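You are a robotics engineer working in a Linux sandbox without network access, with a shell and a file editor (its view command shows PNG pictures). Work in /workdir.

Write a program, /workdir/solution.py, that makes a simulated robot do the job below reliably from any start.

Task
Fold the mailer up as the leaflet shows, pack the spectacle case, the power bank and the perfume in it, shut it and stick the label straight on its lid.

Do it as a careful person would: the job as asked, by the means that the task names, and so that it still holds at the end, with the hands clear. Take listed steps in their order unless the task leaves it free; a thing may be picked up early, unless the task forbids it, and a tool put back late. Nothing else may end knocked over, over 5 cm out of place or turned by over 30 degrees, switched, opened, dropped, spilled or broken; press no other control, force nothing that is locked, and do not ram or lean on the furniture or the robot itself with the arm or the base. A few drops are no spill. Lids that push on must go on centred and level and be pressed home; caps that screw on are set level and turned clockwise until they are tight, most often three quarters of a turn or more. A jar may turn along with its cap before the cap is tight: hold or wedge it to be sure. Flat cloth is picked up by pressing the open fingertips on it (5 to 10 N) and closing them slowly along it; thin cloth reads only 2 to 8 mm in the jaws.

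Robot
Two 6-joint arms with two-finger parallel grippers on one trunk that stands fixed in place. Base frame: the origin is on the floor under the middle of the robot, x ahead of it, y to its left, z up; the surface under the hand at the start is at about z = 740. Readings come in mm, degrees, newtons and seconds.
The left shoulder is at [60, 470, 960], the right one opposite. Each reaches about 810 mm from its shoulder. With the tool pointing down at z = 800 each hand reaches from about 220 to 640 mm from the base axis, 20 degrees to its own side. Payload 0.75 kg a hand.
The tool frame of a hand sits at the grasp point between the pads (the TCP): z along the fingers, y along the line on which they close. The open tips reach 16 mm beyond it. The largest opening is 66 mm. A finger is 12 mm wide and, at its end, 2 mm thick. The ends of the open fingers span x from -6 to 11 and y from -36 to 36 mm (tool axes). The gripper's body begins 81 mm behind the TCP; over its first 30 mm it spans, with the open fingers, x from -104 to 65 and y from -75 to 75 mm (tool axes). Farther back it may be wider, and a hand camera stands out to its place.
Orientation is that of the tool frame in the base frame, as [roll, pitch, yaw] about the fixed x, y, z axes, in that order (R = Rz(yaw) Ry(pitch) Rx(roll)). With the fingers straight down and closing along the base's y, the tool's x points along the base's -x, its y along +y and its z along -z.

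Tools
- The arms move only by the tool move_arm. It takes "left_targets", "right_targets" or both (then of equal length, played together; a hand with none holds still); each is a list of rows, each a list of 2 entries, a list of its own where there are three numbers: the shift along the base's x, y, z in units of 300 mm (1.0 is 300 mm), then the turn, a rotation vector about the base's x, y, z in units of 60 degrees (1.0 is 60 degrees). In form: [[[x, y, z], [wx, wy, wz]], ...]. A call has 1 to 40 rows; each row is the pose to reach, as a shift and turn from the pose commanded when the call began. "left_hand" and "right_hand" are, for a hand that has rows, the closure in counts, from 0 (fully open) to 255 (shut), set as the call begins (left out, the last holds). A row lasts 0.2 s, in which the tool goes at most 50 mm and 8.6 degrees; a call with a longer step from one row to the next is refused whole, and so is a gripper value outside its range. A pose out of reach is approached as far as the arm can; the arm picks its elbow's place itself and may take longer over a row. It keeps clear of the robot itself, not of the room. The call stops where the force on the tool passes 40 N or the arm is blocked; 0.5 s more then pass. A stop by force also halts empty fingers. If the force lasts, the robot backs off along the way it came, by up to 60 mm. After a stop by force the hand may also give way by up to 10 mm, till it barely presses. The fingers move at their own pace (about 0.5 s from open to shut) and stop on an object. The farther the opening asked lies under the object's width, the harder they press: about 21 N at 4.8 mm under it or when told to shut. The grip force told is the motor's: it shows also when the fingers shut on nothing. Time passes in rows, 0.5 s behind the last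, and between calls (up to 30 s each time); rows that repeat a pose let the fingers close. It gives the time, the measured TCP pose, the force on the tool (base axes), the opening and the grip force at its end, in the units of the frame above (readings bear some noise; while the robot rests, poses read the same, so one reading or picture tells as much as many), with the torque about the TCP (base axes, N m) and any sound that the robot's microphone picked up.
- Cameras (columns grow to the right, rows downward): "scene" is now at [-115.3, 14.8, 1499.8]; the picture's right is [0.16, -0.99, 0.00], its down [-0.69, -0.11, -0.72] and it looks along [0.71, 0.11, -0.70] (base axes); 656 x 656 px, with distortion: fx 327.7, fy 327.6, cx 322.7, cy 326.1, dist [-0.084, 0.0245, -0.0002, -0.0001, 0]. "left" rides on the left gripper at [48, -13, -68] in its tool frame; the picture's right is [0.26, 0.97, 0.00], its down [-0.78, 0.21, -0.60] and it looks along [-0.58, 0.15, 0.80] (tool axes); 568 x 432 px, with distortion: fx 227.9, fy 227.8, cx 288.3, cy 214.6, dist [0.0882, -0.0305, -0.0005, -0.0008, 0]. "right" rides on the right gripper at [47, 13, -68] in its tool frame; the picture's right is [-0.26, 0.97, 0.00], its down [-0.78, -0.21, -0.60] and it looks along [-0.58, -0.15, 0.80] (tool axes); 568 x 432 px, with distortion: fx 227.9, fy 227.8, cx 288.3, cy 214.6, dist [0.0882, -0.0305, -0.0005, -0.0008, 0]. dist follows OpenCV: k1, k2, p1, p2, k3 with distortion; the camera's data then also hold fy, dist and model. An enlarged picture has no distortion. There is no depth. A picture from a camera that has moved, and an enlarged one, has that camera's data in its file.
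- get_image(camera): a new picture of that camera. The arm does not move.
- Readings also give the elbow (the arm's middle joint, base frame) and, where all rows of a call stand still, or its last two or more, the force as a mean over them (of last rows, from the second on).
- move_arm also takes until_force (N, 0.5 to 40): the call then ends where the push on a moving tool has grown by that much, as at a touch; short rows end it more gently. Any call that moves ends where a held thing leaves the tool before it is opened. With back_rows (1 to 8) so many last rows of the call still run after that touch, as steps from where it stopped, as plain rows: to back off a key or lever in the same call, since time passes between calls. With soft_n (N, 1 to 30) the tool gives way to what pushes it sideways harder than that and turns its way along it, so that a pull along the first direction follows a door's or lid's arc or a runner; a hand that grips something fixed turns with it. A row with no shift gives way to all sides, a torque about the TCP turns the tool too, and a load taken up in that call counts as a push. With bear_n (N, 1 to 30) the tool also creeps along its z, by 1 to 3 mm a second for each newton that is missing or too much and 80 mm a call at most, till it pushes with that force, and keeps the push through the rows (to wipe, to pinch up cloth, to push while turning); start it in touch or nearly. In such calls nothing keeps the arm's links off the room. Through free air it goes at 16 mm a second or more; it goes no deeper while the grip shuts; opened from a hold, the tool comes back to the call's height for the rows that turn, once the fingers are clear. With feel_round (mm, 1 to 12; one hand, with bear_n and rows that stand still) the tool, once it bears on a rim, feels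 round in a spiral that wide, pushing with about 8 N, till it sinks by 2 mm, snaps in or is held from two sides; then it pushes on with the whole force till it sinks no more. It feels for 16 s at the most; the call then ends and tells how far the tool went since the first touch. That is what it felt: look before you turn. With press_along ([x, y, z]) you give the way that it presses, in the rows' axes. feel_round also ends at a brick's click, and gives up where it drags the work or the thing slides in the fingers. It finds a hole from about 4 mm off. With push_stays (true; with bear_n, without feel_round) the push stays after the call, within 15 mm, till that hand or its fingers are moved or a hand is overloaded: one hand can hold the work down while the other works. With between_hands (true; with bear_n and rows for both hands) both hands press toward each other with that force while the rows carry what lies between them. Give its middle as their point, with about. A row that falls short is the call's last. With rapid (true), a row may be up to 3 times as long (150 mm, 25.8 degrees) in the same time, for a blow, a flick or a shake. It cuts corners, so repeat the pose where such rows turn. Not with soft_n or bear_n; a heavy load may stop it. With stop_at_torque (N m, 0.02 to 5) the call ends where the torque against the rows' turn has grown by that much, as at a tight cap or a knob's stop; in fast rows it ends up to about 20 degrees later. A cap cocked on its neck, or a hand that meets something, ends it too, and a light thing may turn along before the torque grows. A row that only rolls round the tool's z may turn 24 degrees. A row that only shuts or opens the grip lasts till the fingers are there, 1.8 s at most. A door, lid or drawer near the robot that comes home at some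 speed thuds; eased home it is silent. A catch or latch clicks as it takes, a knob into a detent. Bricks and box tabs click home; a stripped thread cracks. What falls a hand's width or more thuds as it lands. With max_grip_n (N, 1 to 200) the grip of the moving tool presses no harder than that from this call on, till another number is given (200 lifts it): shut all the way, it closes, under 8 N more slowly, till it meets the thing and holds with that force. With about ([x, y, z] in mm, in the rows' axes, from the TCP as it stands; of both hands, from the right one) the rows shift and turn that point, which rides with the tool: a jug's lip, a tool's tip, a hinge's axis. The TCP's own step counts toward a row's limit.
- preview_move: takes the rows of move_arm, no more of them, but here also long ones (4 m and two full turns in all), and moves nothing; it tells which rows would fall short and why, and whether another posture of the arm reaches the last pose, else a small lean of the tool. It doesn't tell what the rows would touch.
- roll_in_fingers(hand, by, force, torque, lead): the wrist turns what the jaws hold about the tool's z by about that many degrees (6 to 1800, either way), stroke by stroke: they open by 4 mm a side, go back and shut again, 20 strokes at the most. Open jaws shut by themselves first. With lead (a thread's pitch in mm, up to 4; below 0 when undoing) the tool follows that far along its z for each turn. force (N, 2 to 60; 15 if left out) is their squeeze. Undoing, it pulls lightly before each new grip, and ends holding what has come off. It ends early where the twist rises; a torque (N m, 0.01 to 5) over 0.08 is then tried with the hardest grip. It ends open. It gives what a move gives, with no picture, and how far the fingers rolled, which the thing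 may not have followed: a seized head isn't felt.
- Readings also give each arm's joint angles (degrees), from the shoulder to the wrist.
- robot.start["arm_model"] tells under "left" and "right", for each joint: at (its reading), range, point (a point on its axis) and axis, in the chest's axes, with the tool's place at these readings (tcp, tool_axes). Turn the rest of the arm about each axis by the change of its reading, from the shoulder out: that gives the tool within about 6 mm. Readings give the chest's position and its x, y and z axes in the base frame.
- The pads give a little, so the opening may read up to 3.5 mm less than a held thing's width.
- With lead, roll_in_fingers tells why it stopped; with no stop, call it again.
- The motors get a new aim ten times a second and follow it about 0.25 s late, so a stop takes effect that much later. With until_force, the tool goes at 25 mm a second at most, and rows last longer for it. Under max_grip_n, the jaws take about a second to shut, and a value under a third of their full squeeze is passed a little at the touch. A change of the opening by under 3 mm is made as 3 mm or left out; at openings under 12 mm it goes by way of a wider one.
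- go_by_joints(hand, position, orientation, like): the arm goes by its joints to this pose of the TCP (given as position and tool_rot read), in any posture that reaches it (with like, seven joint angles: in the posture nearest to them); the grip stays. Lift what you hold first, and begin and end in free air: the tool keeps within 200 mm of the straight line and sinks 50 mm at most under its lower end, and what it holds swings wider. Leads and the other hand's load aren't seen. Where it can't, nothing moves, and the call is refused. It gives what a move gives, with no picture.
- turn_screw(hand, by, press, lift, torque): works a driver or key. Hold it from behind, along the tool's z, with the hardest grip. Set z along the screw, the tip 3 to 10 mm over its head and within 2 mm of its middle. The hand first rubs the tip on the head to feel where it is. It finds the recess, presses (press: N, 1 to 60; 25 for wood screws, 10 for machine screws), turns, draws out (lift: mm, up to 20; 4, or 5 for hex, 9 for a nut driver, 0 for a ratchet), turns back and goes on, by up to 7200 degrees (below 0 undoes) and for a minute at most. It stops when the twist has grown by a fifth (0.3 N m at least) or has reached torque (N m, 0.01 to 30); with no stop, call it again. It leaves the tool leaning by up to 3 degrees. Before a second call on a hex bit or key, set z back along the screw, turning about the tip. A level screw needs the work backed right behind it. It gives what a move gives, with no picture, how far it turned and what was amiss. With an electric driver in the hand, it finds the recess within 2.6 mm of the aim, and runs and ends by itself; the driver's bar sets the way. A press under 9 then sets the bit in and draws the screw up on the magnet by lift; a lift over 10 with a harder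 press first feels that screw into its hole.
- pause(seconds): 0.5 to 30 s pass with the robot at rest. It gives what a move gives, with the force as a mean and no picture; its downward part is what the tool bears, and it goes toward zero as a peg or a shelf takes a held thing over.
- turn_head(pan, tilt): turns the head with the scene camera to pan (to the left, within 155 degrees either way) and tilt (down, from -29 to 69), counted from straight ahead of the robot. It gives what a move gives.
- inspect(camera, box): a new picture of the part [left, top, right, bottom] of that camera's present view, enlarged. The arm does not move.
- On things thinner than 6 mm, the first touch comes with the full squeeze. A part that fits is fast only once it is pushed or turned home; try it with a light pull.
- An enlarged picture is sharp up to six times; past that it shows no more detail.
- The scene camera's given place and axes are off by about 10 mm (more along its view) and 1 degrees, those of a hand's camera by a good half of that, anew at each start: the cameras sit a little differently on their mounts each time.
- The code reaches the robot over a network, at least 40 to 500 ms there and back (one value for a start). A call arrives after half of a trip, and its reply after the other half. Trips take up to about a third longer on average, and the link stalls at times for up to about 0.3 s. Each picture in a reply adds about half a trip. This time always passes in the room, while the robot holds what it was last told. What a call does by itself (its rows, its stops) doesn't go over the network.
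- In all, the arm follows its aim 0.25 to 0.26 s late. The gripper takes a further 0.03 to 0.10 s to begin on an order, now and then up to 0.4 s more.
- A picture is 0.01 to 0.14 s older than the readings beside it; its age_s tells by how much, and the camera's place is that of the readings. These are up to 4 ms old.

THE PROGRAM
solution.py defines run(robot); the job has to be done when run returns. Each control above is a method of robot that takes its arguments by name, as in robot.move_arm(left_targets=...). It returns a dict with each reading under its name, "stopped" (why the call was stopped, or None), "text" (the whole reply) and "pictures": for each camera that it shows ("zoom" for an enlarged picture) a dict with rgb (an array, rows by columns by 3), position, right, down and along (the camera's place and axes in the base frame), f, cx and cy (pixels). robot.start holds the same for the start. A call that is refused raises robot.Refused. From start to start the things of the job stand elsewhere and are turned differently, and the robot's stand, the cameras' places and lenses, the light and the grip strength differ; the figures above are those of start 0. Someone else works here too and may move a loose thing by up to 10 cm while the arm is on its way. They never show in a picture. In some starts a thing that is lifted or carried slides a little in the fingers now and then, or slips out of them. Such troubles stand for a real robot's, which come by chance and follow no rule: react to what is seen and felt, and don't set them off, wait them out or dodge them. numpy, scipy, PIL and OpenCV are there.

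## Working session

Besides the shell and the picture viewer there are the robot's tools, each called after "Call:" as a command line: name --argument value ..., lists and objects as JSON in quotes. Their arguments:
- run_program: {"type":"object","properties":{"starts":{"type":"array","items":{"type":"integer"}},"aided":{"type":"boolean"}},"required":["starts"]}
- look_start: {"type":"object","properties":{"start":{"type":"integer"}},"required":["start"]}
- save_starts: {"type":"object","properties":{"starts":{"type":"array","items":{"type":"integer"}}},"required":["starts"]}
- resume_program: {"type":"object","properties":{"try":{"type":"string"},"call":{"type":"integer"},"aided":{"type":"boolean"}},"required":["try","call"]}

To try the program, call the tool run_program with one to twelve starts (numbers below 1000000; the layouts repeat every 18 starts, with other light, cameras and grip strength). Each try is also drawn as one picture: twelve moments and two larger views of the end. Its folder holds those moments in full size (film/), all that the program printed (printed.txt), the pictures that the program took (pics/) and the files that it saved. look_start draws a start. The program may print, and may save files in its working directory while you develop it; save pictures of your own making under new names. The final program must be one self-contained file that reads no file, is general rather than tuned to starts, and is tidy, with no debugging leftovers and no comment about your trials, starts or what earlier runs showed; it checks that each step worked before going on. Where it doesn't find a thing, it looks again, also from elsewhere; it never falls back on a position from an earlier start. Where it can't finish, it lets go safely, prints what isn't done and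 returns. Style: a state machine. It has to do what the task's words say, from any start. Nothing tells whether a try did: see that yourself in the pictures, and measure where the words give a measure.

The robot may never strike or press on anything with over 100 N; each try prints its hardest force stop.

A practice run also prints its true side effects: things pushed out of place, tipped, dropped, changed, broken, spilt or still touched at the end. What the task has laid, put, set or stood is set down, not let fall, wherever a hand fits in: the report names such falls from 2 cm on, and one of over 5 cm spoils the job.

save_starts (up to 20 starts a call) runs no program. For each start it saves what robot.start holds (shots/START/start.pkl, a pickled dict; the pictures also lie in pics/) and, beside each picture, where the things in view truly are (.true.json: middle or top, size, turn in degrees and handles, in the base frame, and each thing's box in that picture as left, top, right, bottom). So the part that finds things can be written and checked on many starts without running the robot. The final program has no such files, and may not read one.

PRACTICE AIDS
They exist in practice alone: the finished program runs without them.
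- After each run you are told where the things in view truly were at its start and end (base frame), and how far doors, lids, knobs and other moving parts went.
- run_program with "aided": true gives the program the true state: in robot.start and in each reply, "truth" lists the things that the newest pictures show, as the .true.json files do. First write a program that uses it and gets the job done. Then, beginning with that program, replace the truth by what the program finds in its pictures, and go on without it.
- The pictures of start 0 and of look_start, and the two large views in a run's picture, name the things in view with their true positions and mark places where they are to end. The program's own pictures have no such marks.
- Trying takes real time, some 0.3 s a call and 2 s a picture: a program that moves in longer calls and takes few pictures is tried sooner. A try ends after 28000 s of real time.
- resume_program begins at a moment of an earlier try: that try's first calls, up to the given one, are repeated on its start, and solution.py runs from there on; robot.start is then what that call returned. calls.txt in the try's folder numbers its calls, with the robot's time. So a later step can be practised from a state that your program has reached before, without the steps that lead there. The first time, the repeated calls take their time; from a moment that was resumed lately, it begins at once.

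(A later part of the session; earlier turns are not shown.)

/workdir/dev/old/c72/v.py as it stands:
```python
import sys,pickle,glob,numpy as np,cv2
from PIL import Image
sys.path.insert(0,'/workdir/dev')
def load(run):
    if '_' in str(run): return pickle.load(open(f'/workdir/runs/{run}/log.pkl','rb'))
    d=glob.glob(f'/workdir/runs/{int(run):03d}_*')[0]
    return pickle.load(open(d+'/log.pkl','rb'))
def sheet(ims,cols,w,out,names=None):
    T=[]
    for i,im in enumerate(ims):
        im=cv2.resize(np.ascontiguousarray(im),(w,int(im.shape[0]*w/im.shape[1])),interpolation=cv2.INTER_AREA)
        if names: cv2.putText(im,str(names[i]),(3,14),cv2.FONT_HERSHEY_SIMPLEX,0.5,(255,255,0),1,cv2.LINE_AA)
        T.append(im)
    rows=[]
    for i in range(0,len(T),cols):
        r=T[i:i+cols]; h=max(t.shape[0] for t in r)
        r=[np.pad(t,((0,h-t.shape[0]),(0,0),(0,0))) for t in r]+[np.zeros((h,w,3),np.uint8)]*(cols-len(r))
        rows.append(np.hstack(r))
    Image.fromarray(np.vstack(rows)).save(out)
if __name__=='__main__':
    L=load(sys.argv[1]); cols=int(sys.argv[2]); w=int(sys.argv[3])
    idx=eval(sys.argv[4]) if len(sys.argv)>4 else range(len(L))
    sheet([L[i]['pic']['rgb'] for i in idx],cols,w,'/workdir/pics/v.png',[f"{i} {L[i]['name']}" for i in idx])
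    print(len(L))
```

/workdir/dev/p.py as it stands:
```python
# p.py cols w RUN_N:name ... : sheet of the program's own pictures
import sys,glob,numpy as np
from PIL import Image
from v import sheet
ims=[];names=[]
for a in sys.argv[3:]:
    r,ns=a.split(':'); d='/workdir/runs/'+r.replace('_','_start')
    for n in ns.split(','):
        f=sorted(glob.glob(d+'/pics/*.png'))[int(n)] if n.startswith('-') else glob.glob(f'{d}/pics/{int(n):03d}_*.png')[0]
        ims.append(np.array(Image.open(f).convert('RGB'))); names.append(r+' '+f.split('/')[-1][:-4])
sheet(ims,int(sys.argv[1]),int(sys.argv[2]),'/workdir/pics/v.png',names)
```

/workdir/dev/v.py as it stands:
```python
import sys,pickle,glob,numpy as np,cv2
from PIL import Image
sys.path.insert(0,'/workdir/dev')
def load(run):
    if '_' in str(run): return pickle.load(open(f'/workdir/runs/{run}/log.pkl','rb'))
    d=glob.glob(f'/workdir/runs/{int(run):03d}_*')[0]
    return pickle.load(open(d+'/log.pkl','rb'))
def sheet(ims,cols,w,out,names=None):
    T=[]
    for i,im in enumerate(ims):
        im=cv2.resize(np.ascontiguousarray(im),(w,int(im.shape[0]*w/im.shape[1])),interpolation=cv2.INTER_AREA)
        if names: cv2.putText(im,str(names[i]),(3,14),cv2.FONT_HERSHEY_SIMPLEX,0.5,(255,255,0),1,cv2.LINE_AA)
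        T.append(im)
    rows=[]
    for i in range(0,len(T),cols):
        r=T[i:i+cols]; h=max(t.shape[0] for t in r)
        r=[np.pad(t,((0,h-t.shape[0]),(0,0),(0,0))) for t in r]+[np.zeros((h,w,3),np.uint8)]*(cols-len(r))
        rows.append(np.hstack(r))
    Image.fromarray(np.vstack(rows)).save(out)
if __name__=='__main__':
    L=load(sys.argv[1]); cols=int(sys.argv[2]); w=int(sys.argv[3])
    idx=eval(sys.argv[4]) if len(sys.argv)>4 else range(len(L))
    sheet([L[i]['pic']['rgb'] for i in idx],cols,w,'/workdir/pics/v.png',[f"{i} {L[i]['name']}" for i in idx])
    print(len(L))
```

View /workdir/pics/in110.png

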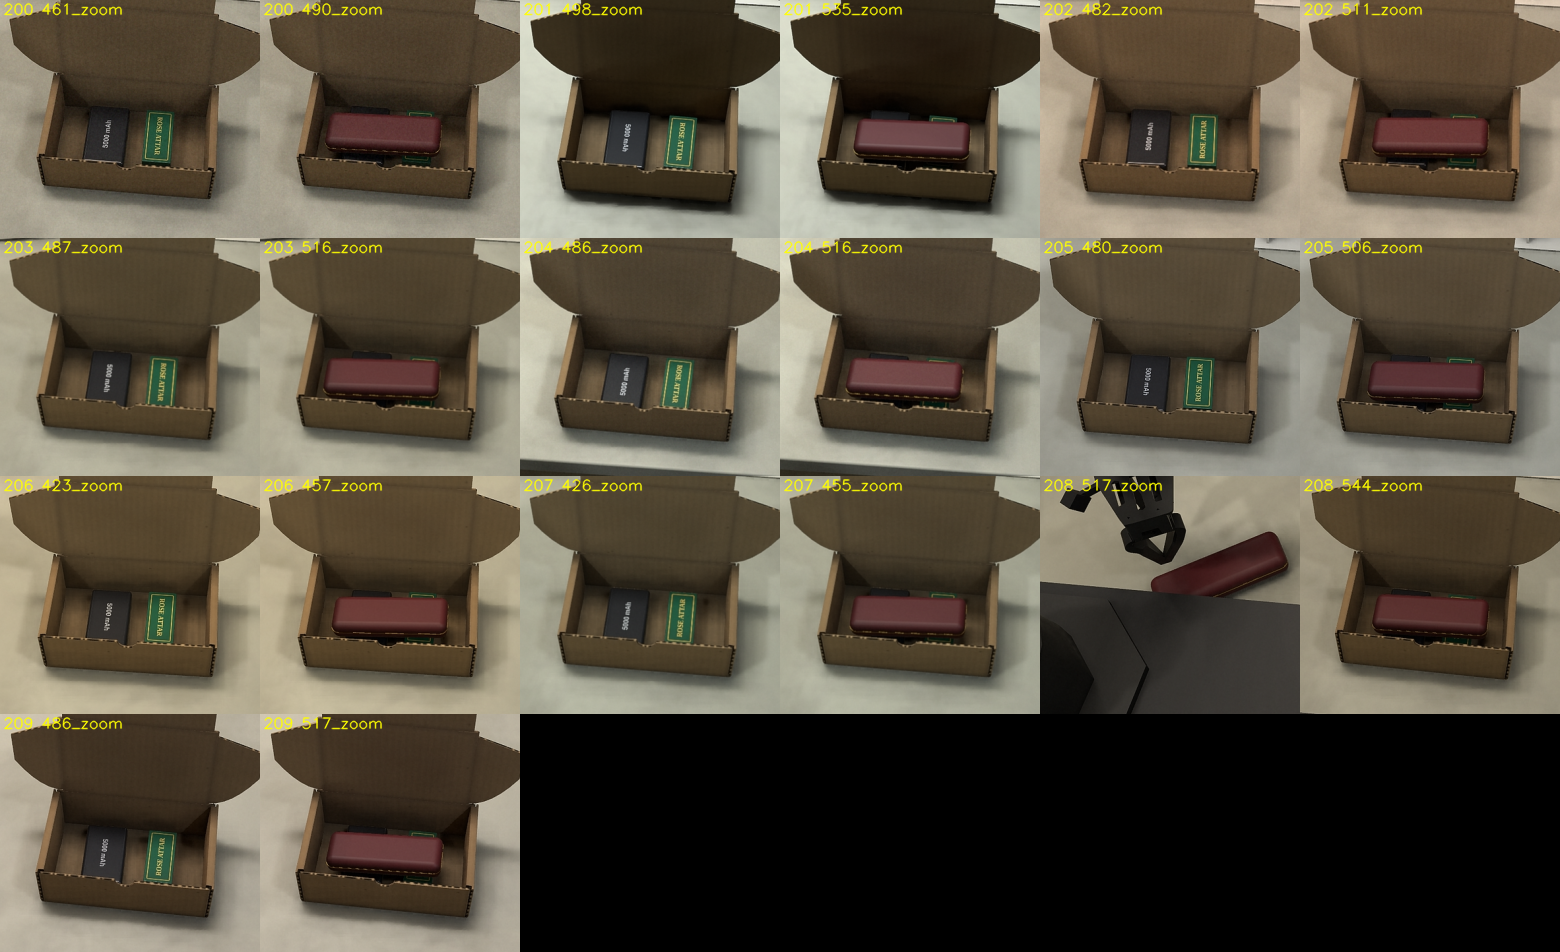

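```bash
cd /workdir/dev; ls ../runs/110_start201/pics | grep png | tr '\n' ' '; sed -n 250,275p ../runs/110_start201/calls.txt | tr '\n' ';'; python3 p.py 3 520 110_208:638,641,658,669,673,685
```

```text
000_left.png 000_right.png 000_scene.png 006_scene.png 008_left.png 011_left.png 013_left.png 017_left.png 019_left.png 022_left.png 024_left.png 027_left.png 029_left.png 033_right.png 036_right.png 038_right.png 042_right.png 044_right.png 047_right.png 050_right.png 052_right.png 055_right.png 057_zoom.png 060_zoom.png 062_zoom.png 065_zoom.png 067_zoom.png 078_zoom.png 111_zoom.png 143_zoom.png 153_zoom.png 175_zoom.png 184_zoom.png 193_zoom.png 220_zoom.png 239_zoom.png 252_zoom.png 263_zoom.png 281_zoom.png 292_zoom.png 297_zoom.png 312_zoom.png 317_zoom.png 331_zoom.png 340_zoom.png 350_zoom.png 374_zoom.png 384_zoom.png 396_zoom.png 400_zoom.png 403_zoom.png 428_zoom.png 432_zoom.png 434_left.png 436_left.png 438_left.png 440_left.png 465_zoom.png 467_zoom.png 469_left.png 471_left.png 473_left.png 498_zoom.png 501_zoom.png 508_zoom.png 510_left.png 512_left.png 535_zoom.png 558_zoom.png 581_zoom.png 598_zoom.png 627_left.png 629_zoom.png 632_zoom.png 635_right.png 652_zoom.png 700_zoom.png 250 499.4 s move_arm;251 499.8 s inspect;252 501.9 s move_arm;253 503.6 s move_arm;254 505.2 s move_arm;255 506.9 s move_arm;256 507.3 s inspect;257 509.8 s move_arm;258 512.4 s move_arm;259 513.7 s move_arm;260 515.0 s move_arm;261 516.4 s move_arm;262 518.2 s move_arm;263 520.7 s pause;264 521.8 s move_arm;265 523.3 s move_arm;266 525.0 s move_arm;267 526.8 s move_arm;268 528.0 s go_by_joints;269 529.9 s move_arm;270 530.3 s inspect;271 533.2 s move_arm;272 534.9 s move_arm;273 536.2 s move_arm;274 538.0 s move_arm;275 538.4 s inspect;
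```

View /workdir/pics/v.png

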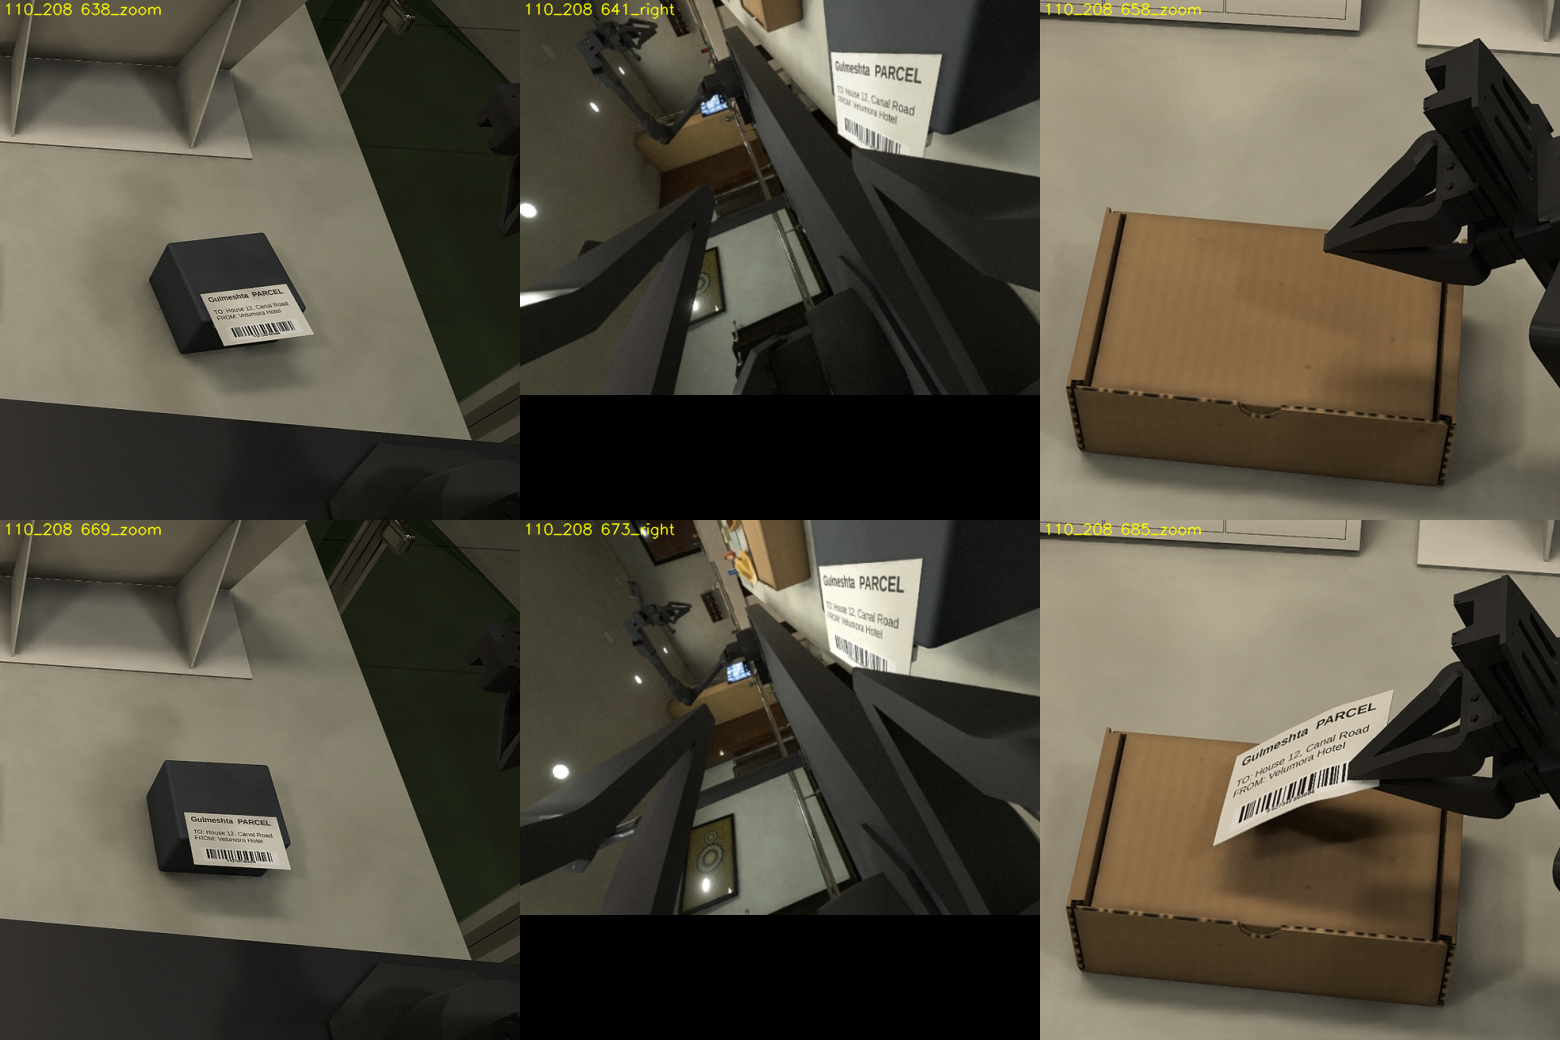

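Call:
run_program --starts '[210,211,212,213,214,215,216,217]'

```text
start 210: the program ran to its end; ended at 1235 s after 650 calls; force stops 0; side effects: none; picture: runs/111_start210/film.png
truly, at the start (base frame, mm): mailer middle [276.0, -5.0, 741.0], turned -111.0 degrees; spectacle case middle [269.0, 399.0, 753.0], turned 73.0 degrees; mailer inside top [279.0, -7.0, 743.0], turned -111.0 degrees; power bank middle [377.0, 296.0, 750.0], turned -68.0 degrees; perfume middle [478.0, 317.0, 753.0], turned 19.0 degrees; label middle [338.0, -317.0, 815.0], turned -95.0 degrees; mailer left inner wall middle [348.0, 180.0, 741.0], turned to 0.0 degrees (shut 90.0, open 0.0); mailer left wall top middle [335.0, 148.0, 741.0], turned to 0.0 degrees (shut 90.0, open 0.0); mailer left outer wall middle [323.0, 116.0, 741.0], turned to -0.0 degrees (shut 90.0, open 0.0); mailer back wall middle [360.0, -38.0, 741.0], turned to -0.0 degrees (shut 90.0, open 0.0); mailer front wall middle [192.0, 27.0, 741.0], turned to 0.0 degrees (shut 90.0, open 0.0); mailer left front ear middle [236.0, 140.0, 741.0], turned to -0.0 degrees (shut 90.0, open 0.0); mailer right outer wall middle [229.0, -127.0, 741.0], turned to -0.0 degrees (shut 90.0, open 0.0); mailer right back ear middle [315.0, -151.0, 741.0], turned to 0.0 degrees (shut 90.0, open 0.0); mailer left back ear middle [403.0, 75.0, 741.0], turned to 0.0 degrees (shut 90.0, open 0.0); mailer right front ear middle [149.0, -86.0, 741.0], turned to -0.0 degrees (shut 90.0, open 0.0)
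truly, at the end (base frame, mm): mailer middle [364.0, 50.0, 741.0], turned -91.0 degrees; label middle [362.0, 31.0, 804.0], turned -90.0 degrees; label feeder middle [388.0, -321.0, 777.0], turned -95.0 degrees; mailer left wall top middle [366.0, 145.0, 805.0], turned to 80.5 degrees (shut 90.0, open 0.0); mailer left outer wall middle [366.0, 148.0, 773.0], turned to 89.6 degrees (shut 90.0, open 0.0); facecloth middle [303.0, 734.0, 761.0], its own corners [[317.0, 730.0, 742.0], [295.0, 637.0, 743.0], [257.0, 608.0, 744.0], [269.0, 866.0, 743.0]], 29% lying open; mailer left inner wall middle [366.0, 141.0, 775.0], turned to 98.7 degrees (shut 90.0, open 0.0); mailer left lid wing middle [367.0, 137.0, 779.0], turned to 90.5 degrees (shut 90.0, open 0.0); basket middle [505.0, 685.0, 756.0], turned -90.0 degrees
truly, parts that move: mailer left inner wall turns from 90 (shut) to 0 (open) degrees: 0 at the start, 0 to 108.1 on the way, 98.7 at the end; mailer left wall top turns from 90 (shut) to 0 (open) degrees: 0 at the start, 0 to 98.1 on the way, 80.5 at the end; mailer left outer wall turns from 90 (shut) to 0 (open) degrees: -0 at the start, -0 to 90.5 on the way, 89.6 at the end; mailer back wall turns from 90 (shut) to 0 (open) degrees: -0 at the start, -0 to 100.6 on the way, 90.8 at the end; mailer front wall turns from 90 (shut) to 0 (open) degrees: 0 at the start, 0 to 161.3 on the way, 89.4 at the end; mailer left front ear turns from 90 (shut) to 0 (open) degrees: -0 at the start, -78.2 to 158.1 on the way, 89.5 at the end; mailer right outer wall turns from 90 (shut) to 0 (open) degrees: -0 at the start, -4.8 to 90.4 on the way, 89.6 at the end; mailer right back ear turns from 90 (shut) to 0 (open) degrees: 0 at the start, 0 to 159.1 on the way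, 89.5 at the end
The mailer is folded, packed, shut and labelled.

start 211: the program ran to its end; ended at 1044 s after 618 calls; force stops 0; side effects: none; picture: runs/111_start211/film.png
truly, at the start (base frame, mm): mailer middle [326.0, -33.0, 741.0], turned -72.0 degrees; spectacle case middle [337.0, 348.0, 753.0], turned 132.0 degrees; mailer inside top [330.0, -32.0, 743.0], turned -72.0 degrees; power bank middle [473.0, 287.0, 750.0], turned -10.0 degrees; perfume middle [461.0, 375.0, 753.0], turned 42.0 degrees; label middle [500.0, -374.0, 815.0], turned -80.0 degrees; mailer front wall middle [241.0, -62.0, 741.0], turned to 0.0 degrees (shut 90.0, open 0.0); mailer left inner wall middle [263.0, 155.0, 741.0], turned to 0.0 degrees (shut 90.0, open 0.0); mailer left back ear middle [373.0, 110.0, 741.0], turned to 0.0 degrees (shut 90.0, open 0.0); mailer left wall top middle [274.0, 123.0, 741.0], turned to 0.0 degrees (shut 90.0, open 0.0); mailer left lid wing middle [462.0, 128.0, 741.0], turned to 0.0 degrees (shut 90.0, open 0.0); mailer right front ear middle [280.0, -177.0, 741.0], turned to -0.0 degrees (shut 90.0, open 0.0); mailer right outer wall middle [368.0, -157.0, 741.0], turned to -0.0 degrees (shut 90.0, open 0.0); mailer back wall middle [413.0, -5.0, 741.0], turned to -0.0 degrees (shut 90.0, open 0.0); mailer left front ear middle [204.0, 53.0, 741.0], turned to -0.0 degrees (shut 90.0, open 0.0); mailer left outer wall middle [285.0, 90.0, 741.0], turned to -0.0 degrees (shut 90.0, open 0.0)
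truly, at the end (base frame, mm): mailer middle [366.0, 55.0, 741.0], turned -90.0 degrees; label middle [369.0, 37.0, 804.0], turned -91.0 degrees; mailer left wall top middle [366.0, 150.0, 805.0], turned to 82.4 degrees (shut 90.0, open 0.0); label feeder middle [549.0, -365.0, 777.0], turned -80.0 degrees; mailer left outer wall middle [366.0, 153.0, 773.0], turned to 89.6 degrees (shut 90.0, open 0.0); facecloth middle [353.0, 734.0, 761.0], its own corners [[367.0, 730.0, 742.0], [345.0, 637.0, 743.0], [307.0, 608.0, 744.0], [319.0, 866.0, 743.0]], 29% lying open; mailer left inner wall middle [366.0, 146.0, 774.0], turned to 96.9 degrees (shut 90.0, open 0.0); mailer left lid wing middle [367.0, 141.0, 779.0], turned to 90.9 degrees (shut 90.0, open 0.0)
truly, parts that move: mailer front wall turns from 90 (shut) to 0 (open) degrees: 0 at the start, 0 to 161.4 on the way, 89.5 at the end; mailer left inner wall turns from 90 (shut) to 0 (open) degrees: 0 at the start, 0 to 109.7 on the way, 96.9 at the end; mailer left back ear turns from 90 (shut) to 0 (open) degrees: 0 at the start, 0 to 166.9 on the way, 89.5 at the end; mailer left wall top turns from 90 (shut) to 0 (open) degrees: 0 at the start, 0 to 99 on the way, 82.4 at the end; mailer left lid wing turns from 90 (shut) to 0 (open) degrees: 0 at the start, -3.2 to 172 on the way, 90.9 at the end; mailer right front ear turns from 90 (shut) to 0 (open) degrees: -0 at the start, -78.6 to 158.9 on the way, 89.5 at the end; mailer right outer wall turns from 90 (shut) to 0 (open) degrees: -0 at the start, -5.2 to 90.4 on the way, 89.6 at the end; mailer back wall turns from 90 (shut) to 0 (open) degrees: -0 at the start, -0 to 98.4 on the way, 90.8 at the end
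The mailer is folded, packed, shut and labelled.

start 212: the program ran to its end; ended at 1042 s after 605 calls; force stops 0; side effects: none; picture: runs/111_start212/film.png
truly, at the start (base frame, mm): mailer middle [314.0, 44.0, 741.0], turned -90.0 degrees; spectacle case middle [254.0, 351.0, 753.0], turned 158.0 degrees; mailer inside top [318.0, 44.0, 743.0], turned -90.0 degrees; power bank middle [389.0, 314.0, 750.0], turned -65.0 degrees; perfume middle [465.0, 435.0, 753.0], turned 62.0 degrees; label middle [266.0, -387.0, 815.0], turned -79.0 degrees; mailer right outer wall middle [315.0, -86.0, 741.0], turned to -0.0 degrees (shut 90.0, open 0.0); mailer right back ear middle [405.0, -76.0, 741.0], turned to 0.0 degrees (shut 90.0, open 0.0); mailer right wall top middle [316.0, -121.0, 741.0], turned to 0.0 degrees (shut 90.0, open 0.0); mailer back wall middle [405.0, 45.0, 741.0], turned to -0.0 degrees (shut 90.0, open 0.0); mailer right inner wall middle [316.0, -155.0, 741.0], turned to 0.0 degrees (shut 90.0, open 0.0); mailer right front ear middle [226.0, -78.0, 741.0], turned to -0.0 degrees (shut 90.0, open 0.0); mailer left inner wall middle [313.0, 243.0, 741.0], turned to 0.0 degrees (shut 90.0, open 0.0); mailer right lid wing middle [495.0, -65.0, 741.0], turned to 0.0 degrees (shut 90.0, open 0.0); mailer front wall middle [224.0, 43.0, 741.0], turned to 0.0 degrees (shut 90.0, open 0.0); mailer left wall top middle [313.0, 209.0, 741.0], turned to 0.0 degrees (shut 90.0, open 0.0)
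truly, at the end (base frame, mm): mailer middle [356.0, 52.0, 741.0], turned -90.0 degrees; label middle [356.0, 37.0, 804.0], turned -90.0 degrees; label feeder middle [315.0, -378.0, 777.0], turned -79.0 degrees; mailer left wall top middle [357.0, 147.0, 805.0], turned to 80.7 degrees (shut 90.0, open 0.0); mailer left outer wall middle [357.0, 151.0, 773.0], turned to 89.6 degrees (shut 90.0, open 0.0); facecloth middle [303.0, 734.0, 761.0], its own corners [[317.0, 730.0, 742.0], [295.0, 637.0, 743.0], [257.0, 608.0, 744.0], [269.0, 866.0, 743.0]], 29% lying open; mailer left inner wall middle [357.0, 144.0, 775.0], turned to 98.6 degrees (shut 90.0, open 0.0); mailer left lid wing middle [358.0, 139.0, 779.0], turned to 91.4 degrees (shut 90.0, open 0.0)
truly, parts that move: mailer right outer wall turns from 90 (shut) to 0 (open) degrees: -0 at the start, -3.2 to 90.4 on the way, 89.6 at the end; mailer right back ear turns from 90 (shut) to 0 (open) degrees: 0 at the start, -0.1 to 162.2 on the way, 89.5 at the end; mailer right wall top turns from 90 (shut) to 0 (open) degrees: 0 at the start, 0 to 99.4 on the way, 80.2 at the end; mailer back wall turns from 90 (shut) to 0 (open) degrees: -0 at the start, -0 to 97.3 on the way, 90.8 at the end; mailer right inner wall turns from 90 (shut) to 0 (open) degrees: 0 at the start, -0.1 to 109.5 on the way, 99.1 at the end; mailer right front ear turns from 90 (shut) to 0 (open) degrees: -0 at the start, -78.9 to 158.9 on the way, 89.5 at the end; mailer left inner wall turns from 90 (shut) to 0 (open) degrees: 0 at the start, 0 to 110.3 on the way, 98.6 at the end; mailer right lid wing turns from 90 (shut) to 0 (open) degrees: 0 at the start, 0 to 172 on the way, 89.5 at the end
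The mailer is folded, packed, shut and labelled.

start 213: the program ran to its end; ended at 1027 s after 604 calls; force stops 0; side effects: none; picture: runs/111_start213/film.png
truly, at the start (base frame, mm): mailer middle [329.0, -27.0, 741.0], turned -114.0 degrees; spectacle case middle [297.0, 434.0, 753.0], turned -55.0 degrees; mailer inside top [333.0, -28.0, 743.0], turned -114.0 degrees; power bank middle [483.0, 304.0, 750.0], turned -77.0 degrees; perfume middle [530.0, 455.0, 753.0], turned 145.0 degrees; label middle [422.0, -345.0, 815.0], turned -92.0 degrees; mailer back wall middle [412.0, -64.0, 741.0], turned to -0.0 degrees (shut 90.0, open 0.0); mailer front wall middle [247.0, 10.0, 741.0], turned to 0.0 degrees (shut 90.0, open 0.0); mailer left outer wall middle [382.0, 92.0, 741.0], turned to -0.0 degrees (shut 90.0, open 0.0); mailer left back ear middle [460.0, 47.0, 741.0], turned to 0.0 degrees (shut 90.0, open 0.0); mailer left wall top middle [397.0, 124.0, 741.0], turned to 0.0 degrees (shut 90.0, open 0.0); mailer left front ear middle [298.0, 120.0, 741.0], turned to -0.0 degrees (shut 90.0, open 0.0); mailer right outer wall middle [276.0, -145.0, 741.0], turned to -0.0 degrees (shut 90.0, open 0.0); mailer right back ear middle [361.0, -174.0, 741.0], turned to 0.0 degrees (shut 90.0, open 0.0); mailer lid middle [493.0, -100.0, 741.0], turned to -0.0 degrees (shut 90.0, open 0.0); mailer left inner wall middle [411.0, 155.0, 741.0], turned to 0.0 degrees (shut 90.0, open 0.0)
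truly, at the end (base frame, mm): mailer middle [369.0, 52.0, 741.0], turned -92.0 degrees; label middle [367.0, 34.0, 804.0], turned -91.0 degrees; label feeder middle [472.0, -347.0, 777.0], turned -92.0 degrees; mailer left wall top middle [373.0, 147.0, 805.0], turned to 78.4 degrees (shut 90.0, open 0.0); mailer left outer wall middle [373.0, 151.0, 773.0], turned to 89.7 degrees (shut 90.0, open 0.0); facecloth middle [353.0, 734.0, 761.0], its own corners [[367.0, 730.0, 742.0], [345.0, 637.0, 743.0], [307.0, 608.0, 744.0], [319.0, 866.0, 743.0]], 29% lying open; mailer left inner wall middle [373.0, 144.0, 775.0], turned to 100.8 degrees (shut 90.0, open 0.0); mailer left lid wing middle [374.0, 139.0, 779.0], turned to 91.0 degrees (shut 90.0, open 0.0)
truly, parts that move: mailer back wall turns from 90 (shut) to 0 (open) degrees: -0 at the start, -0 to 100.3 on the way, 90.9 at the end; mailer front wall turns from 90 (shut) to 0 (open) degrees: 0 at the start, 0 to 161.4 on the way, 89.4 at the end; mailer left outer wall turns from 90 (shut) to 0 (open) degrees: -0 at the start, -0 to 90.5 on the way, 89.7 at the end; mailer left back ear turns from 90 (shut) to 0 (open) degrees: 0 at the start, 0 to 168 on the way, 89.5 at the end; mailer left wall top turns from 90 (shut) to 0 (open) degrees: 0 at the start, 0 to 90.5 on the way, 78.4 at the end; mailer left front ear turns from 90 (shut) to 0 (open) degrees: -0 at the start, -78.7 to 159.7 on the way, 89.5 at the end; mailer right outer wall turns from 90 (shut) to 0 (open) degrees: -0 at the start, -4.5 to 90.4 on the way, 89.6 at the end; mailer right back ear turns from 90 (shut) to 0 (open) degrees: 0 at the start, -0.9 to 154.5 on the way, 89.5 at the end
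The mailer is folded, packed, shut and labelled.

start 214: the program ran to its end; ended at 1082 s after 618 calls; force stops 0; side effects: none; picture: runs/111_start214/film.png
truly, at the start (base frame, mm): mailer middle [349.0, 13.0, 741.0], turned -66.0 degrees; spectacle case middle [306.0, 339.0, 753.0], turned 79.0 degrees; mailer inside top [353.0, 15.0, 743.0], turned -66.0 degrees; power bank middle [329.0, 466.0, 750.0], turned -4.0 degrees; perfume middle [436.0, 431.0, 753.0], turned 30.0 degrees; label middle [488.0, -305.0, 815.0], turned -113.0 degrees; mailer front wall middle [267.0, -23.0, 741.0], turned to 0.0 degrees (shut 90.0, open 0.0); mailer right front ear middle [316.0, -134.0, 741.0], turned to -0.0 degrees (shut 90.0, open 0.0); mailer left front ear middle [219.0, 88.0, 741.0], turned to -0.0 degrees (shut 90.0, open 0.0); mailer right outer wall middle [402.0, -106.0, 741.0], turned to -0.0 degrees (shut 90.0, open 0.0); mailer left outer wall middle [297.0, 132.0, 741.0], turned to -0.0 degrees (shut 90.0, open 0.0); mailer back wall middle [432.0, 50.0, 741.0], turned to -0.0 degrees (shut 90.0, open 0.0); mailer right wall top middle [416.0, -138.0, 741.0], turned to 0.0 degrees (shut 90.0, open 0.0); mailer left wall top middle [283.0, 164.0, 741.0], turned to 0.0 degrees (shut 90.0, open 0.0); mailer right back ear middle [480.0, -62.0, 741.0], turned to 0.0 degrees (shut 90.0, open 0.0); mailer left back ear middle [382.0, 160.0, 741.0], turned to 0.0 degrees (shut 90.0, open 0.0)
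truly, at the end (base frame, mm): mailer middle [361.0, 59.0, 741.0], turned -89.0 degrees; label middle [364.0, 41.0, 804.0], turned -88.0 degrees; mailer left wall top middle [359.0, 154.0, 805.0], turned to 82.1 degrees (shut 90.0, open 0.0); label feeder middle [534.0, -324.0, 777.0], turned -113.0 degrees; mailer left outer wall middle [359.0, 158.0, 773.0], turned to 89.6 degrees (shut 90.0, open 0.0); mailer left inner wall middle [359.0, 150.0, 774.0], turned to 97.2 degrees (shut 90.0, open 0.0); mailer left lid wing middle [360.0, 146.0, 779.0], turned to 89.6 degrees (shut 90.0, open 0.0); facecloth middle [353.0, 734.0, 761.0], its own corners [[367.0, 730.0, 742.0], [345.0, 637.0, 743.0], [307.0, 608.0, 744.0], [319.0, 865.0, 743.0]], 29% lying open
truly, parts that move: mailer front wall turns from 90 (shut) to 0 (open) degrees: 0 at the start, 0 to 161.7 on the way, 89.4 at the end; mailer right front ear turns from 90 (shut) to 0 (open) degrees: -0 at the start, -78.9 to 159 on the way, 89.5 at the end; mailer left front ear turns from 90 (shut) to 0 (open) degrees: -0 at the start, -78.9 to 160.2 on the way, 89.5 at the end; mailer right outer wall turns from 90 (shut) to 0 (open) degrees: -0 at the start, -5.8 to 90.4 on the way, 89.6 at the end; mailer left outer wall turns from 90 (shut) to 0 (open) degrees: -0 at the start, -1.3 to 90.4 on the way, 89.6 at the end; mailer back wall turns from 90 (shut) to 0 (open) degrees: -0 at the start, -0 to 98 on the way, 90.8 at the end; mailer right wall top turns from 90 (shut) to 0 (open) degrees: 0 at the start, -0.9 to 98.4 on the way, 80 at the end; mailer left wall top turns from 90 (shut) to 0 (open) degrees: 0 at the start, 0 to 99.3 on the way, 82.1 at the end
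The mailer is folded, packed, shut and labelled.

start 215: the program ran to its end; ended at 1109 s after 579 calls; force stops 0; side effects: none; picture: runs/111_start215/film.png
truly, at the start (base frame, mm): mailer middle [318.0, -25.0, 741.0], turned -108.0 degrees; spectacle case middle [269.0, 387.0, 753.0], turned 93.0 degrees; mailer inside top [322.0, -26.0, 743.0], turned -108.0 degrees; power bank middle [475.0, 304.0, 750.0], turned -125.0 degrees; perfume middle [415.0, 458.0, 753.0], turned -27.0 degrees; label middle [471.0, -312.0, 815.0], turned -54.0 degrees; mailer back wall middle [405.0, -54.0, 741.0], turned to -0.0 degrees (shut 90.0, open 0.0); mailer right back ear middle [365.0, -168.0, 741.0], turned to 0.0 degrees (shut 90.0, open 0.0); mailer right outer wall middle [278.0, -148.0, 741.0], turned to -0.0 degrees (shut 90.0, open 0.0); mailer front wall middle [233.0, 3.0, 741.0], turned to 0.0 degrees (shut 90.0, open 0.0); mailer right wall top middle [267.0, -182.0, 741.0], turned to 0.0 degrees (shut 90.0, open 0.0); mailer lid middle [489.0, -81.0, 741.0], turned to -0.0 degrees (shut 90.0, open 0.0); mailer right front ear middle [196.0, -112.0, 741.0], turned to -0.0 degrees (shut 90.0, open 0.0); mailer right lid wing middle [455.0, -186.0, 741.0], turned to 0.0 degrees (shut 90.0, open 0.0); mailer left back ear middle [441.0, 62.0, 741.0], turned to 0.0 degrees (shut 90.0, open 0.0); mailer left outer wall middle [359.0, 98.0, 741.0], turned to -0.0 degrees (shut 90.0, open 0.0)
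truly, at the end (base frame, mm): mailer middle [371.0, 51.0, 741.0], turned -92.0 degrees; label middle [368.0, 32.0, 804.0], turned -92.0 degrees; mailer left wall top middle [375.0, 146.0, 805.0], turned to 82.4 degrees (shut 90.0, open 0.0); label feeder middle [512.0, -282.0, 777.0], turned -54.0 degrees; mailer left outer wall middle [375.0, 149.0, 773.0], turned to 89.6 degrees (shut 90.0, open 0.0); mailer left inner wall middle [374.0, 142.0, 774.0], turned to 96.9 degrees (shut 90.0, open 0.0); mailer left lid wing middle [375.0, 137.0, 779.0], turned to 91.8 degrees (shut 90.0, open 0.0); facecloth middle [353.0, 734.0, 761.0], its own corners [[367.0, 730.0, 742.0], [345.0, 637.0, 743.0], [307.0, 608.0, 744.0], [319.0, 866.0, 743.0]], 29% lying open
truly, parts that move: mailer back wall turns from 90 (shut) to 0 (open) degrees: -0 at the start, -0 to 100.7 on the way, 90.8 at the end; mailer right back ear turns from 90 (shut) to 0 (open) degrees: 0 at the start, -2.2 to 159.3 on the way, 89.5 at the end; mailer right outer wall turns from 90 (shut) to 0 (open) degrees: -0 at the start, -4.4 to 90.4 on the way, 89.6 at the end; mailer front wall turns from 90 (shut) to 0 (open) degrees: 0 at the start, 0 to 161.5 on the way, 89.4 at the end; mailer right wall top turns from 90 (shut) to 0 (open) degrees: 0 at the start, -0.5 to 99.3 on the way, 79.7 at the end; mailer lid turns from 90 (shut) to 0 (open) degrees: -0 at the start, -21 to 91.5 on the way, 91.5 at the end; mailer right front ear turns from 90 (shut) to 0 (open) degrees: -0 at the start, -78.8 to 158 on the way, 89.5 at the end; mailer right lid wing turns from 90 (shut) to 0 (open) degrees: 0 at the start, 0 to 172 on the way, 93.1 at the end
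The mailer is folded, packed, shut and labelled.

start 216: the program ran to its end; ended at 1090 s after 623 calls; force stops 0; side effects: none; picture: runs/111_start216/film.png
truly, at the start (base frame, mm): mailer middle [344.0, 144.0, 741.0], turned -85.0 degrees; spectacle case middle [397.0, 483.0, 753.0], turned -3.0 degrees; mailer inside top [348.0, 144.0, 743.0], turned -85.0 degrees; power bank middle [583.0, 444.0, 750.0], turned -13.0 degrees; perfume middle [444.0, 587.0, 753.0], turned 47.0 degrees; label middle [391.0, -274.0, 815.0], turned -107.0 degrees; mailer right front ear middle [266.0, 16.0, 741.0], turned to -0.0 degrees (shut 90.0, open 0.0); mailer right outer wall middle [355.0, 15.0, 741.0], turned to -0.0 degrees (shut 90.0, open 0.0); mailer front wall middle [254.0, 136.0, 741.0], turned to -0.0 degrees (shut 90.0, open 0.0); mailer right wall top middle [358.0, -20.0, 741.0], turned to 0.0 degrees (shut 90.0, open 0.0); mailer right inner wall middle [361.0, -54.0, 741.0], turned to 0.0 degrees (shut 90.0, open 0.0); mailer right back ear middle [443.0, 31.0, 741.0], turned to 0.0 degrees (shut 90.0, open 0.0); mailer back wall middle [435.0, 152.0, 741.0], turned to -0.0 degrees (shut 90.0, open 0.0); mailer left front ear middle [245.0, 257.0, 741.0], turned to -0.0 degrees (shut 90.0, open 0.0); mailer left inner wall middle [327.0, 343.0, 741.0], turned to 0.0 degrees (shut 90.0, open 0.0); mailer left outer wall middle [333.0, 274.0, 741.0], turned to -0.0 degrees (shut 90.0, open 0.0)
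truly, at the end (base frame, mm): mailer middle [373.0, 48.0, 741.0], turned -91.0 degrees; label middle [372.0, 33.0, 804.0], turned -91.0 degrees; label feeder middle [438.0, -289.0, 777.0], turned -107.0 degrees; mailer left wall top middle [376.0, 143.0, 805.0], turned to 80.5 degrees (shut 90.0, open 0.0); mailer left outer wall middle [376.0, 146.0, 773.0], turned to 89.6 degrees (shut 90.0, open 0.0); mailer left inner wall middle [375.0, 139.0, 775.0], turned to 98.7 degrees (shut 90.0, open 0.0); mailer left lid wing middle [376.0, 134.0, 779.0], turned to 91.8 degrees (shut 90.0, open 0.0)
truly, parts that move: mailer right front ear turns from 90 (shut) to 0 (open) degrees: -0 at the start, -78.9 to 159.5 on the way, 89.5 at the end; mailer right outer wall turns from 90 (shut) to 0 (open) degrees: -0 at the start, -3.9 to 90.4 on the way, 89.6 at the end; mailer front wall turns from 90 (shut) to 0 (open) degrees: -0 at the start, -0 to 161.8 on the way, 89.4 at the end; mailer right wall top turns from 90 (shut) to 0 (open) degrees: 0 at the start, -0.3 to 99.7 on the way, 81.2 at the end; mailer right inner wall turns from 90 (shut) to 0 (open) degrees: 0 at the start, 0 to 104.8 on the way, 98.1 at the end; mailer right back ear turns from 90 (shut) to 0 (open) degrees: 0 at the start, -0.6 to 163.2 on the way, 89.5 at the end; mailer back wall turns from 90 (shut) to 0 (open) degrees: -0 at the start, -0 to 99.1 on the way, 90.9 at the end; mailer left front ear turns from 90 (shut) to 0 (open) degrees: -0 at the start, -78.9 to 156.7 on the way, 89.5 at the end
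The mailer is folded, packed, shut and labelled.

start 217: the program ran to its end; ended at 1153 s after 676 calls; force stops 0; side effects: none; picture: runs/111_start217/film.png
truly, at the start (base frame, mm): mailer middle [346.0, 21.0, 741.0], turned -125.0 degrees; spectacle case middle [303.0, 358.0, 753.0], turned -120.0 degrees; mailer inside top [349.0, 19.0, 743.0], turned -125.0 degrees; power bank middle [488.0, 332.0, 750.0], turned 152.0 degrees; perfume middle [339.0, 470.0, 753.0], turned -4.0 degrees; label middle [459.0, -283.0, 815.0], turned -114.0 degrees; mailer back wall middle [420.0, -31.0, 741.0], turned to -0.0 degrees (shut 90.0, open 0.0); mailer right back ear middle [349.0, -129.0, 741.0], turned to 0.0 degrees (shut 90.0, open 0.0); mailer right outer wall middle [271.0, -85.0, 741.0], turned to -0.0 degrees (shut 90.0, open 0.0); mailer right wall top middle [251.0, -113.0, 741.0], turned to 0.0 degrees (shut 90.0, open 0.0); mailer front wall middle [273.0, 73.0, 741.0], turned to 0.0 degrees (shut 90.0, open 0.0); mailer lid middle [493.0, -83.0, 741.0], turned to -0.0 degrees (shut 90.0, open 0.0); mailer right front ear middle [203.0, -26.0, 741.0], turned to -0.0 degrees (shut 90.0, open 0.0); mailer right lid wing middle [429.0, -173.0, 741.0], turned to 0.0 degrees (shut 90.0, open 0.0); mailer right inner wall middle [231.0, -141.0, 741.0], turned to 0.0 degrees (shut 90.0, open 0.0); mailer left back ear middle [489.0, 68.0, 741.0], turned to 0.0 degrees (shut 90.0, open 0.0)
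truly, at the end (base frame, mm): mailer middle [367.0, 56.0, 741.0], turned -89.0 degrees; label middle [364.0, 38.0, 804.0], turned -89.0 degrees; label feeder middle [504.0, -304.0, 777.0], turned -114.0 degrees; mailer left wall top middle [366.0, 151.0, 805.0], turned to 81.9 degrees (shut 90.0, open 0.0); mailer left outer wall middle [366.0, 154.0, 773.0], turned to 89.6 degrees (shut 90.0, open 0.0); mailer left inner wall middle [366.0, 147.0, 774.0], turned to 97.4 degrees (shut 90.0, open 0.0); mailer left lid wing middle [367.0, 143.0, 779.0], turned to 90.5 degrees (shut 90.0, open 0.0); facecloth middle [353.0, 784.0, 761.0], its own corners [[367.0, 780.0, 742.0], [345.0, 687.0, 743.0], [307.0, 658.0, 744.0], [319.0, 915.0, 743.0]], 29% lying open
truly, parts that move: mailer back wall turns from 90 (shut) to 0 (open) degrees: -0 at the start, -0 to 100.8 on the way, 90.8 at the end; mailer right back ear turns from 90 (shut) to 0 (open) degrees: 0 at the start, -0.2 to 156.2 on the way, 89.5 at the end; mailer right outer wall turns from 90 (shut) to 0 (open) degrees: -0 at the start, -4 to 90.4 on the way, 89.6 at the end; mailer right wall top turns from 90 (shut) to 0 (open) degrees: 0 at the start, -0.3 to 99.7 on the way, 80.5 at the end; mailer front wall turns from 90 (shut) to 0 (open) degrees: 0 at the start, 0 to 161.5 on the way, 89.4 at the end; mailer lid turns from 90 (shut) to 0 (open) degrees: -0 at the start, -21.9 to 91.5 on the way, 91.5 at the end; mailer right front ear turns from 90 (shut) to 0 (open) degrees: -0 at the start, -78.8 to 159.6 on the way, 89.5 at the end; mailer right lid wing turns from 90 (shut) to 0 (open) degrees: 0 at the start, 0 to 172 on the way, 93.8 at the end
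Could not pack the spectacle case: stopped in row 5 (left hand): the held thing left the tool; the commanded pose is now the measured one.
Could not pack the spectacle case: stopped in row 14 (left hand): the held thing left the tool; the commanded pose is now the measured one.
The mailer is folded, packed, shut and labelled.
```

```bash
cd /workdir; cmp solution.py dev/old/final_110.py && echo same
cd dev; python3 - <<'E'
import glob,numpy as np
from PIL import Image
from v import sheet
ims=[];names=[]
for s in range(210,218):
    fs=sorted(glob.glob(f'/workdir/runs/111_start{s}/pics/*.png'))
    k=[i for i,f in enumerate(fs) if f.endswith('left.png')][-2]
    for i,c in ((k+1,(0.2,0.3,0.8,0.85)),(-1,(0.2,0.225,0.8,0.775))):
        im=Image.open(fs[i]).convert('RGB'); w,h=im.size
        ims.append(np.array(im.crop((w*c[0],h*c[1],w*c[2],h*c[3])))); names.append(f'{s} '+fs[i].split('/')[-1][:-4])
sheet(ims,6,260,'/workdir/pics/in111.png',names)
E
ls ../runs/111_start217/pics | grep png | tail -28 | tr '\n' ' '; echo; cat ../runs/111_start217/printed.txt; grep -n "pause" -B7 ../runs/111_start217/calls.txt | tr '\n' ';'
```

```text
same
459_zoom.png 461_left.png 463_left.png 488_zoom.png 490_zoom.png 492_left.png 495_left.png 514_zoom.png 516_zoom.png 518_zoom.png 520_left.png 522_left.png 542_zoom.png 544_zoom.png 546_zoom.png 548_left.png 550_left.png 571_zoom.png 594_zoom.png 617_zoom.png 631_zoom.png 659_left.png 661_zoom.png 664_zoom.png 667_right.png 684_zoom.png 686_zoom.png 733_zoom.png 
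Could not pack the spectacle case: stopped in row 5 (left hand): the held thing left the tool; the commanded pose is now the measured one.
Could not pack the spectacle case: stopped in row 14 (left hand): the held thing left the tool; the commanded pose is now the measured one.
The mailer is folded, packed, shut and labelled.
449-449 742.1 s move_arm;450-450 743.3 s move_arm;451-451 744.2 s move_arm;452-452 745.0 s move_arm;453-453 748.2 s move_arm;454-454 750.1 s move_arm;455-455 752.3 s move_arm;456:456 754.4 s pause;--;476-476 777.9 s move_arm;477-477 779.1 s move_arm;478-478 780.0 s move_arm;479-479 780.8 s move_arm;480-480 784.0 s move_arm;481-481 785.9 s move_arm;482-482 789.7 s move_arm;483:483 791.8 s pause;
```

View /workdir/pics/in111.png

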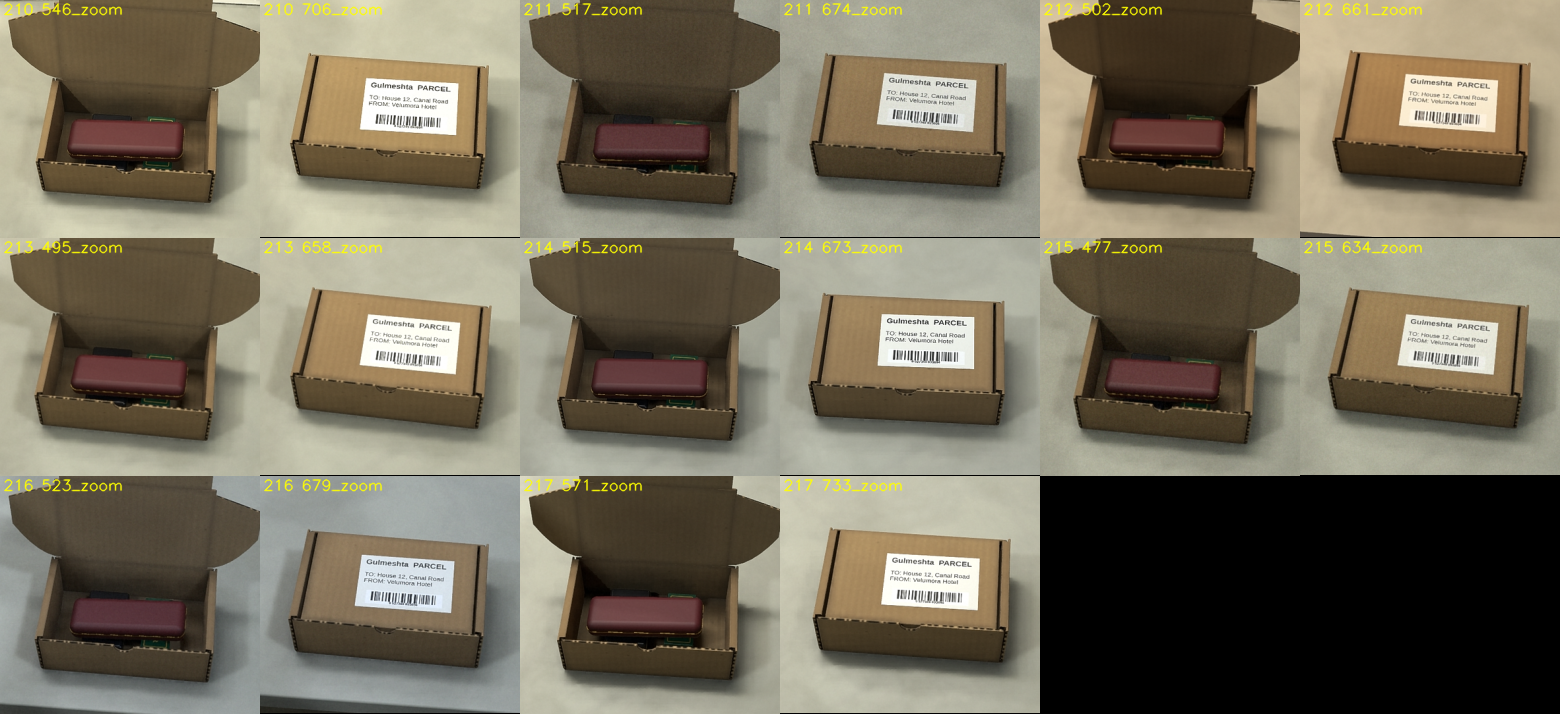

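```bash
cd /workdir/dev; python3 p.py 4 390 111_217:490,495,514,518,522,542,546,550
```

```text
(no output)
```

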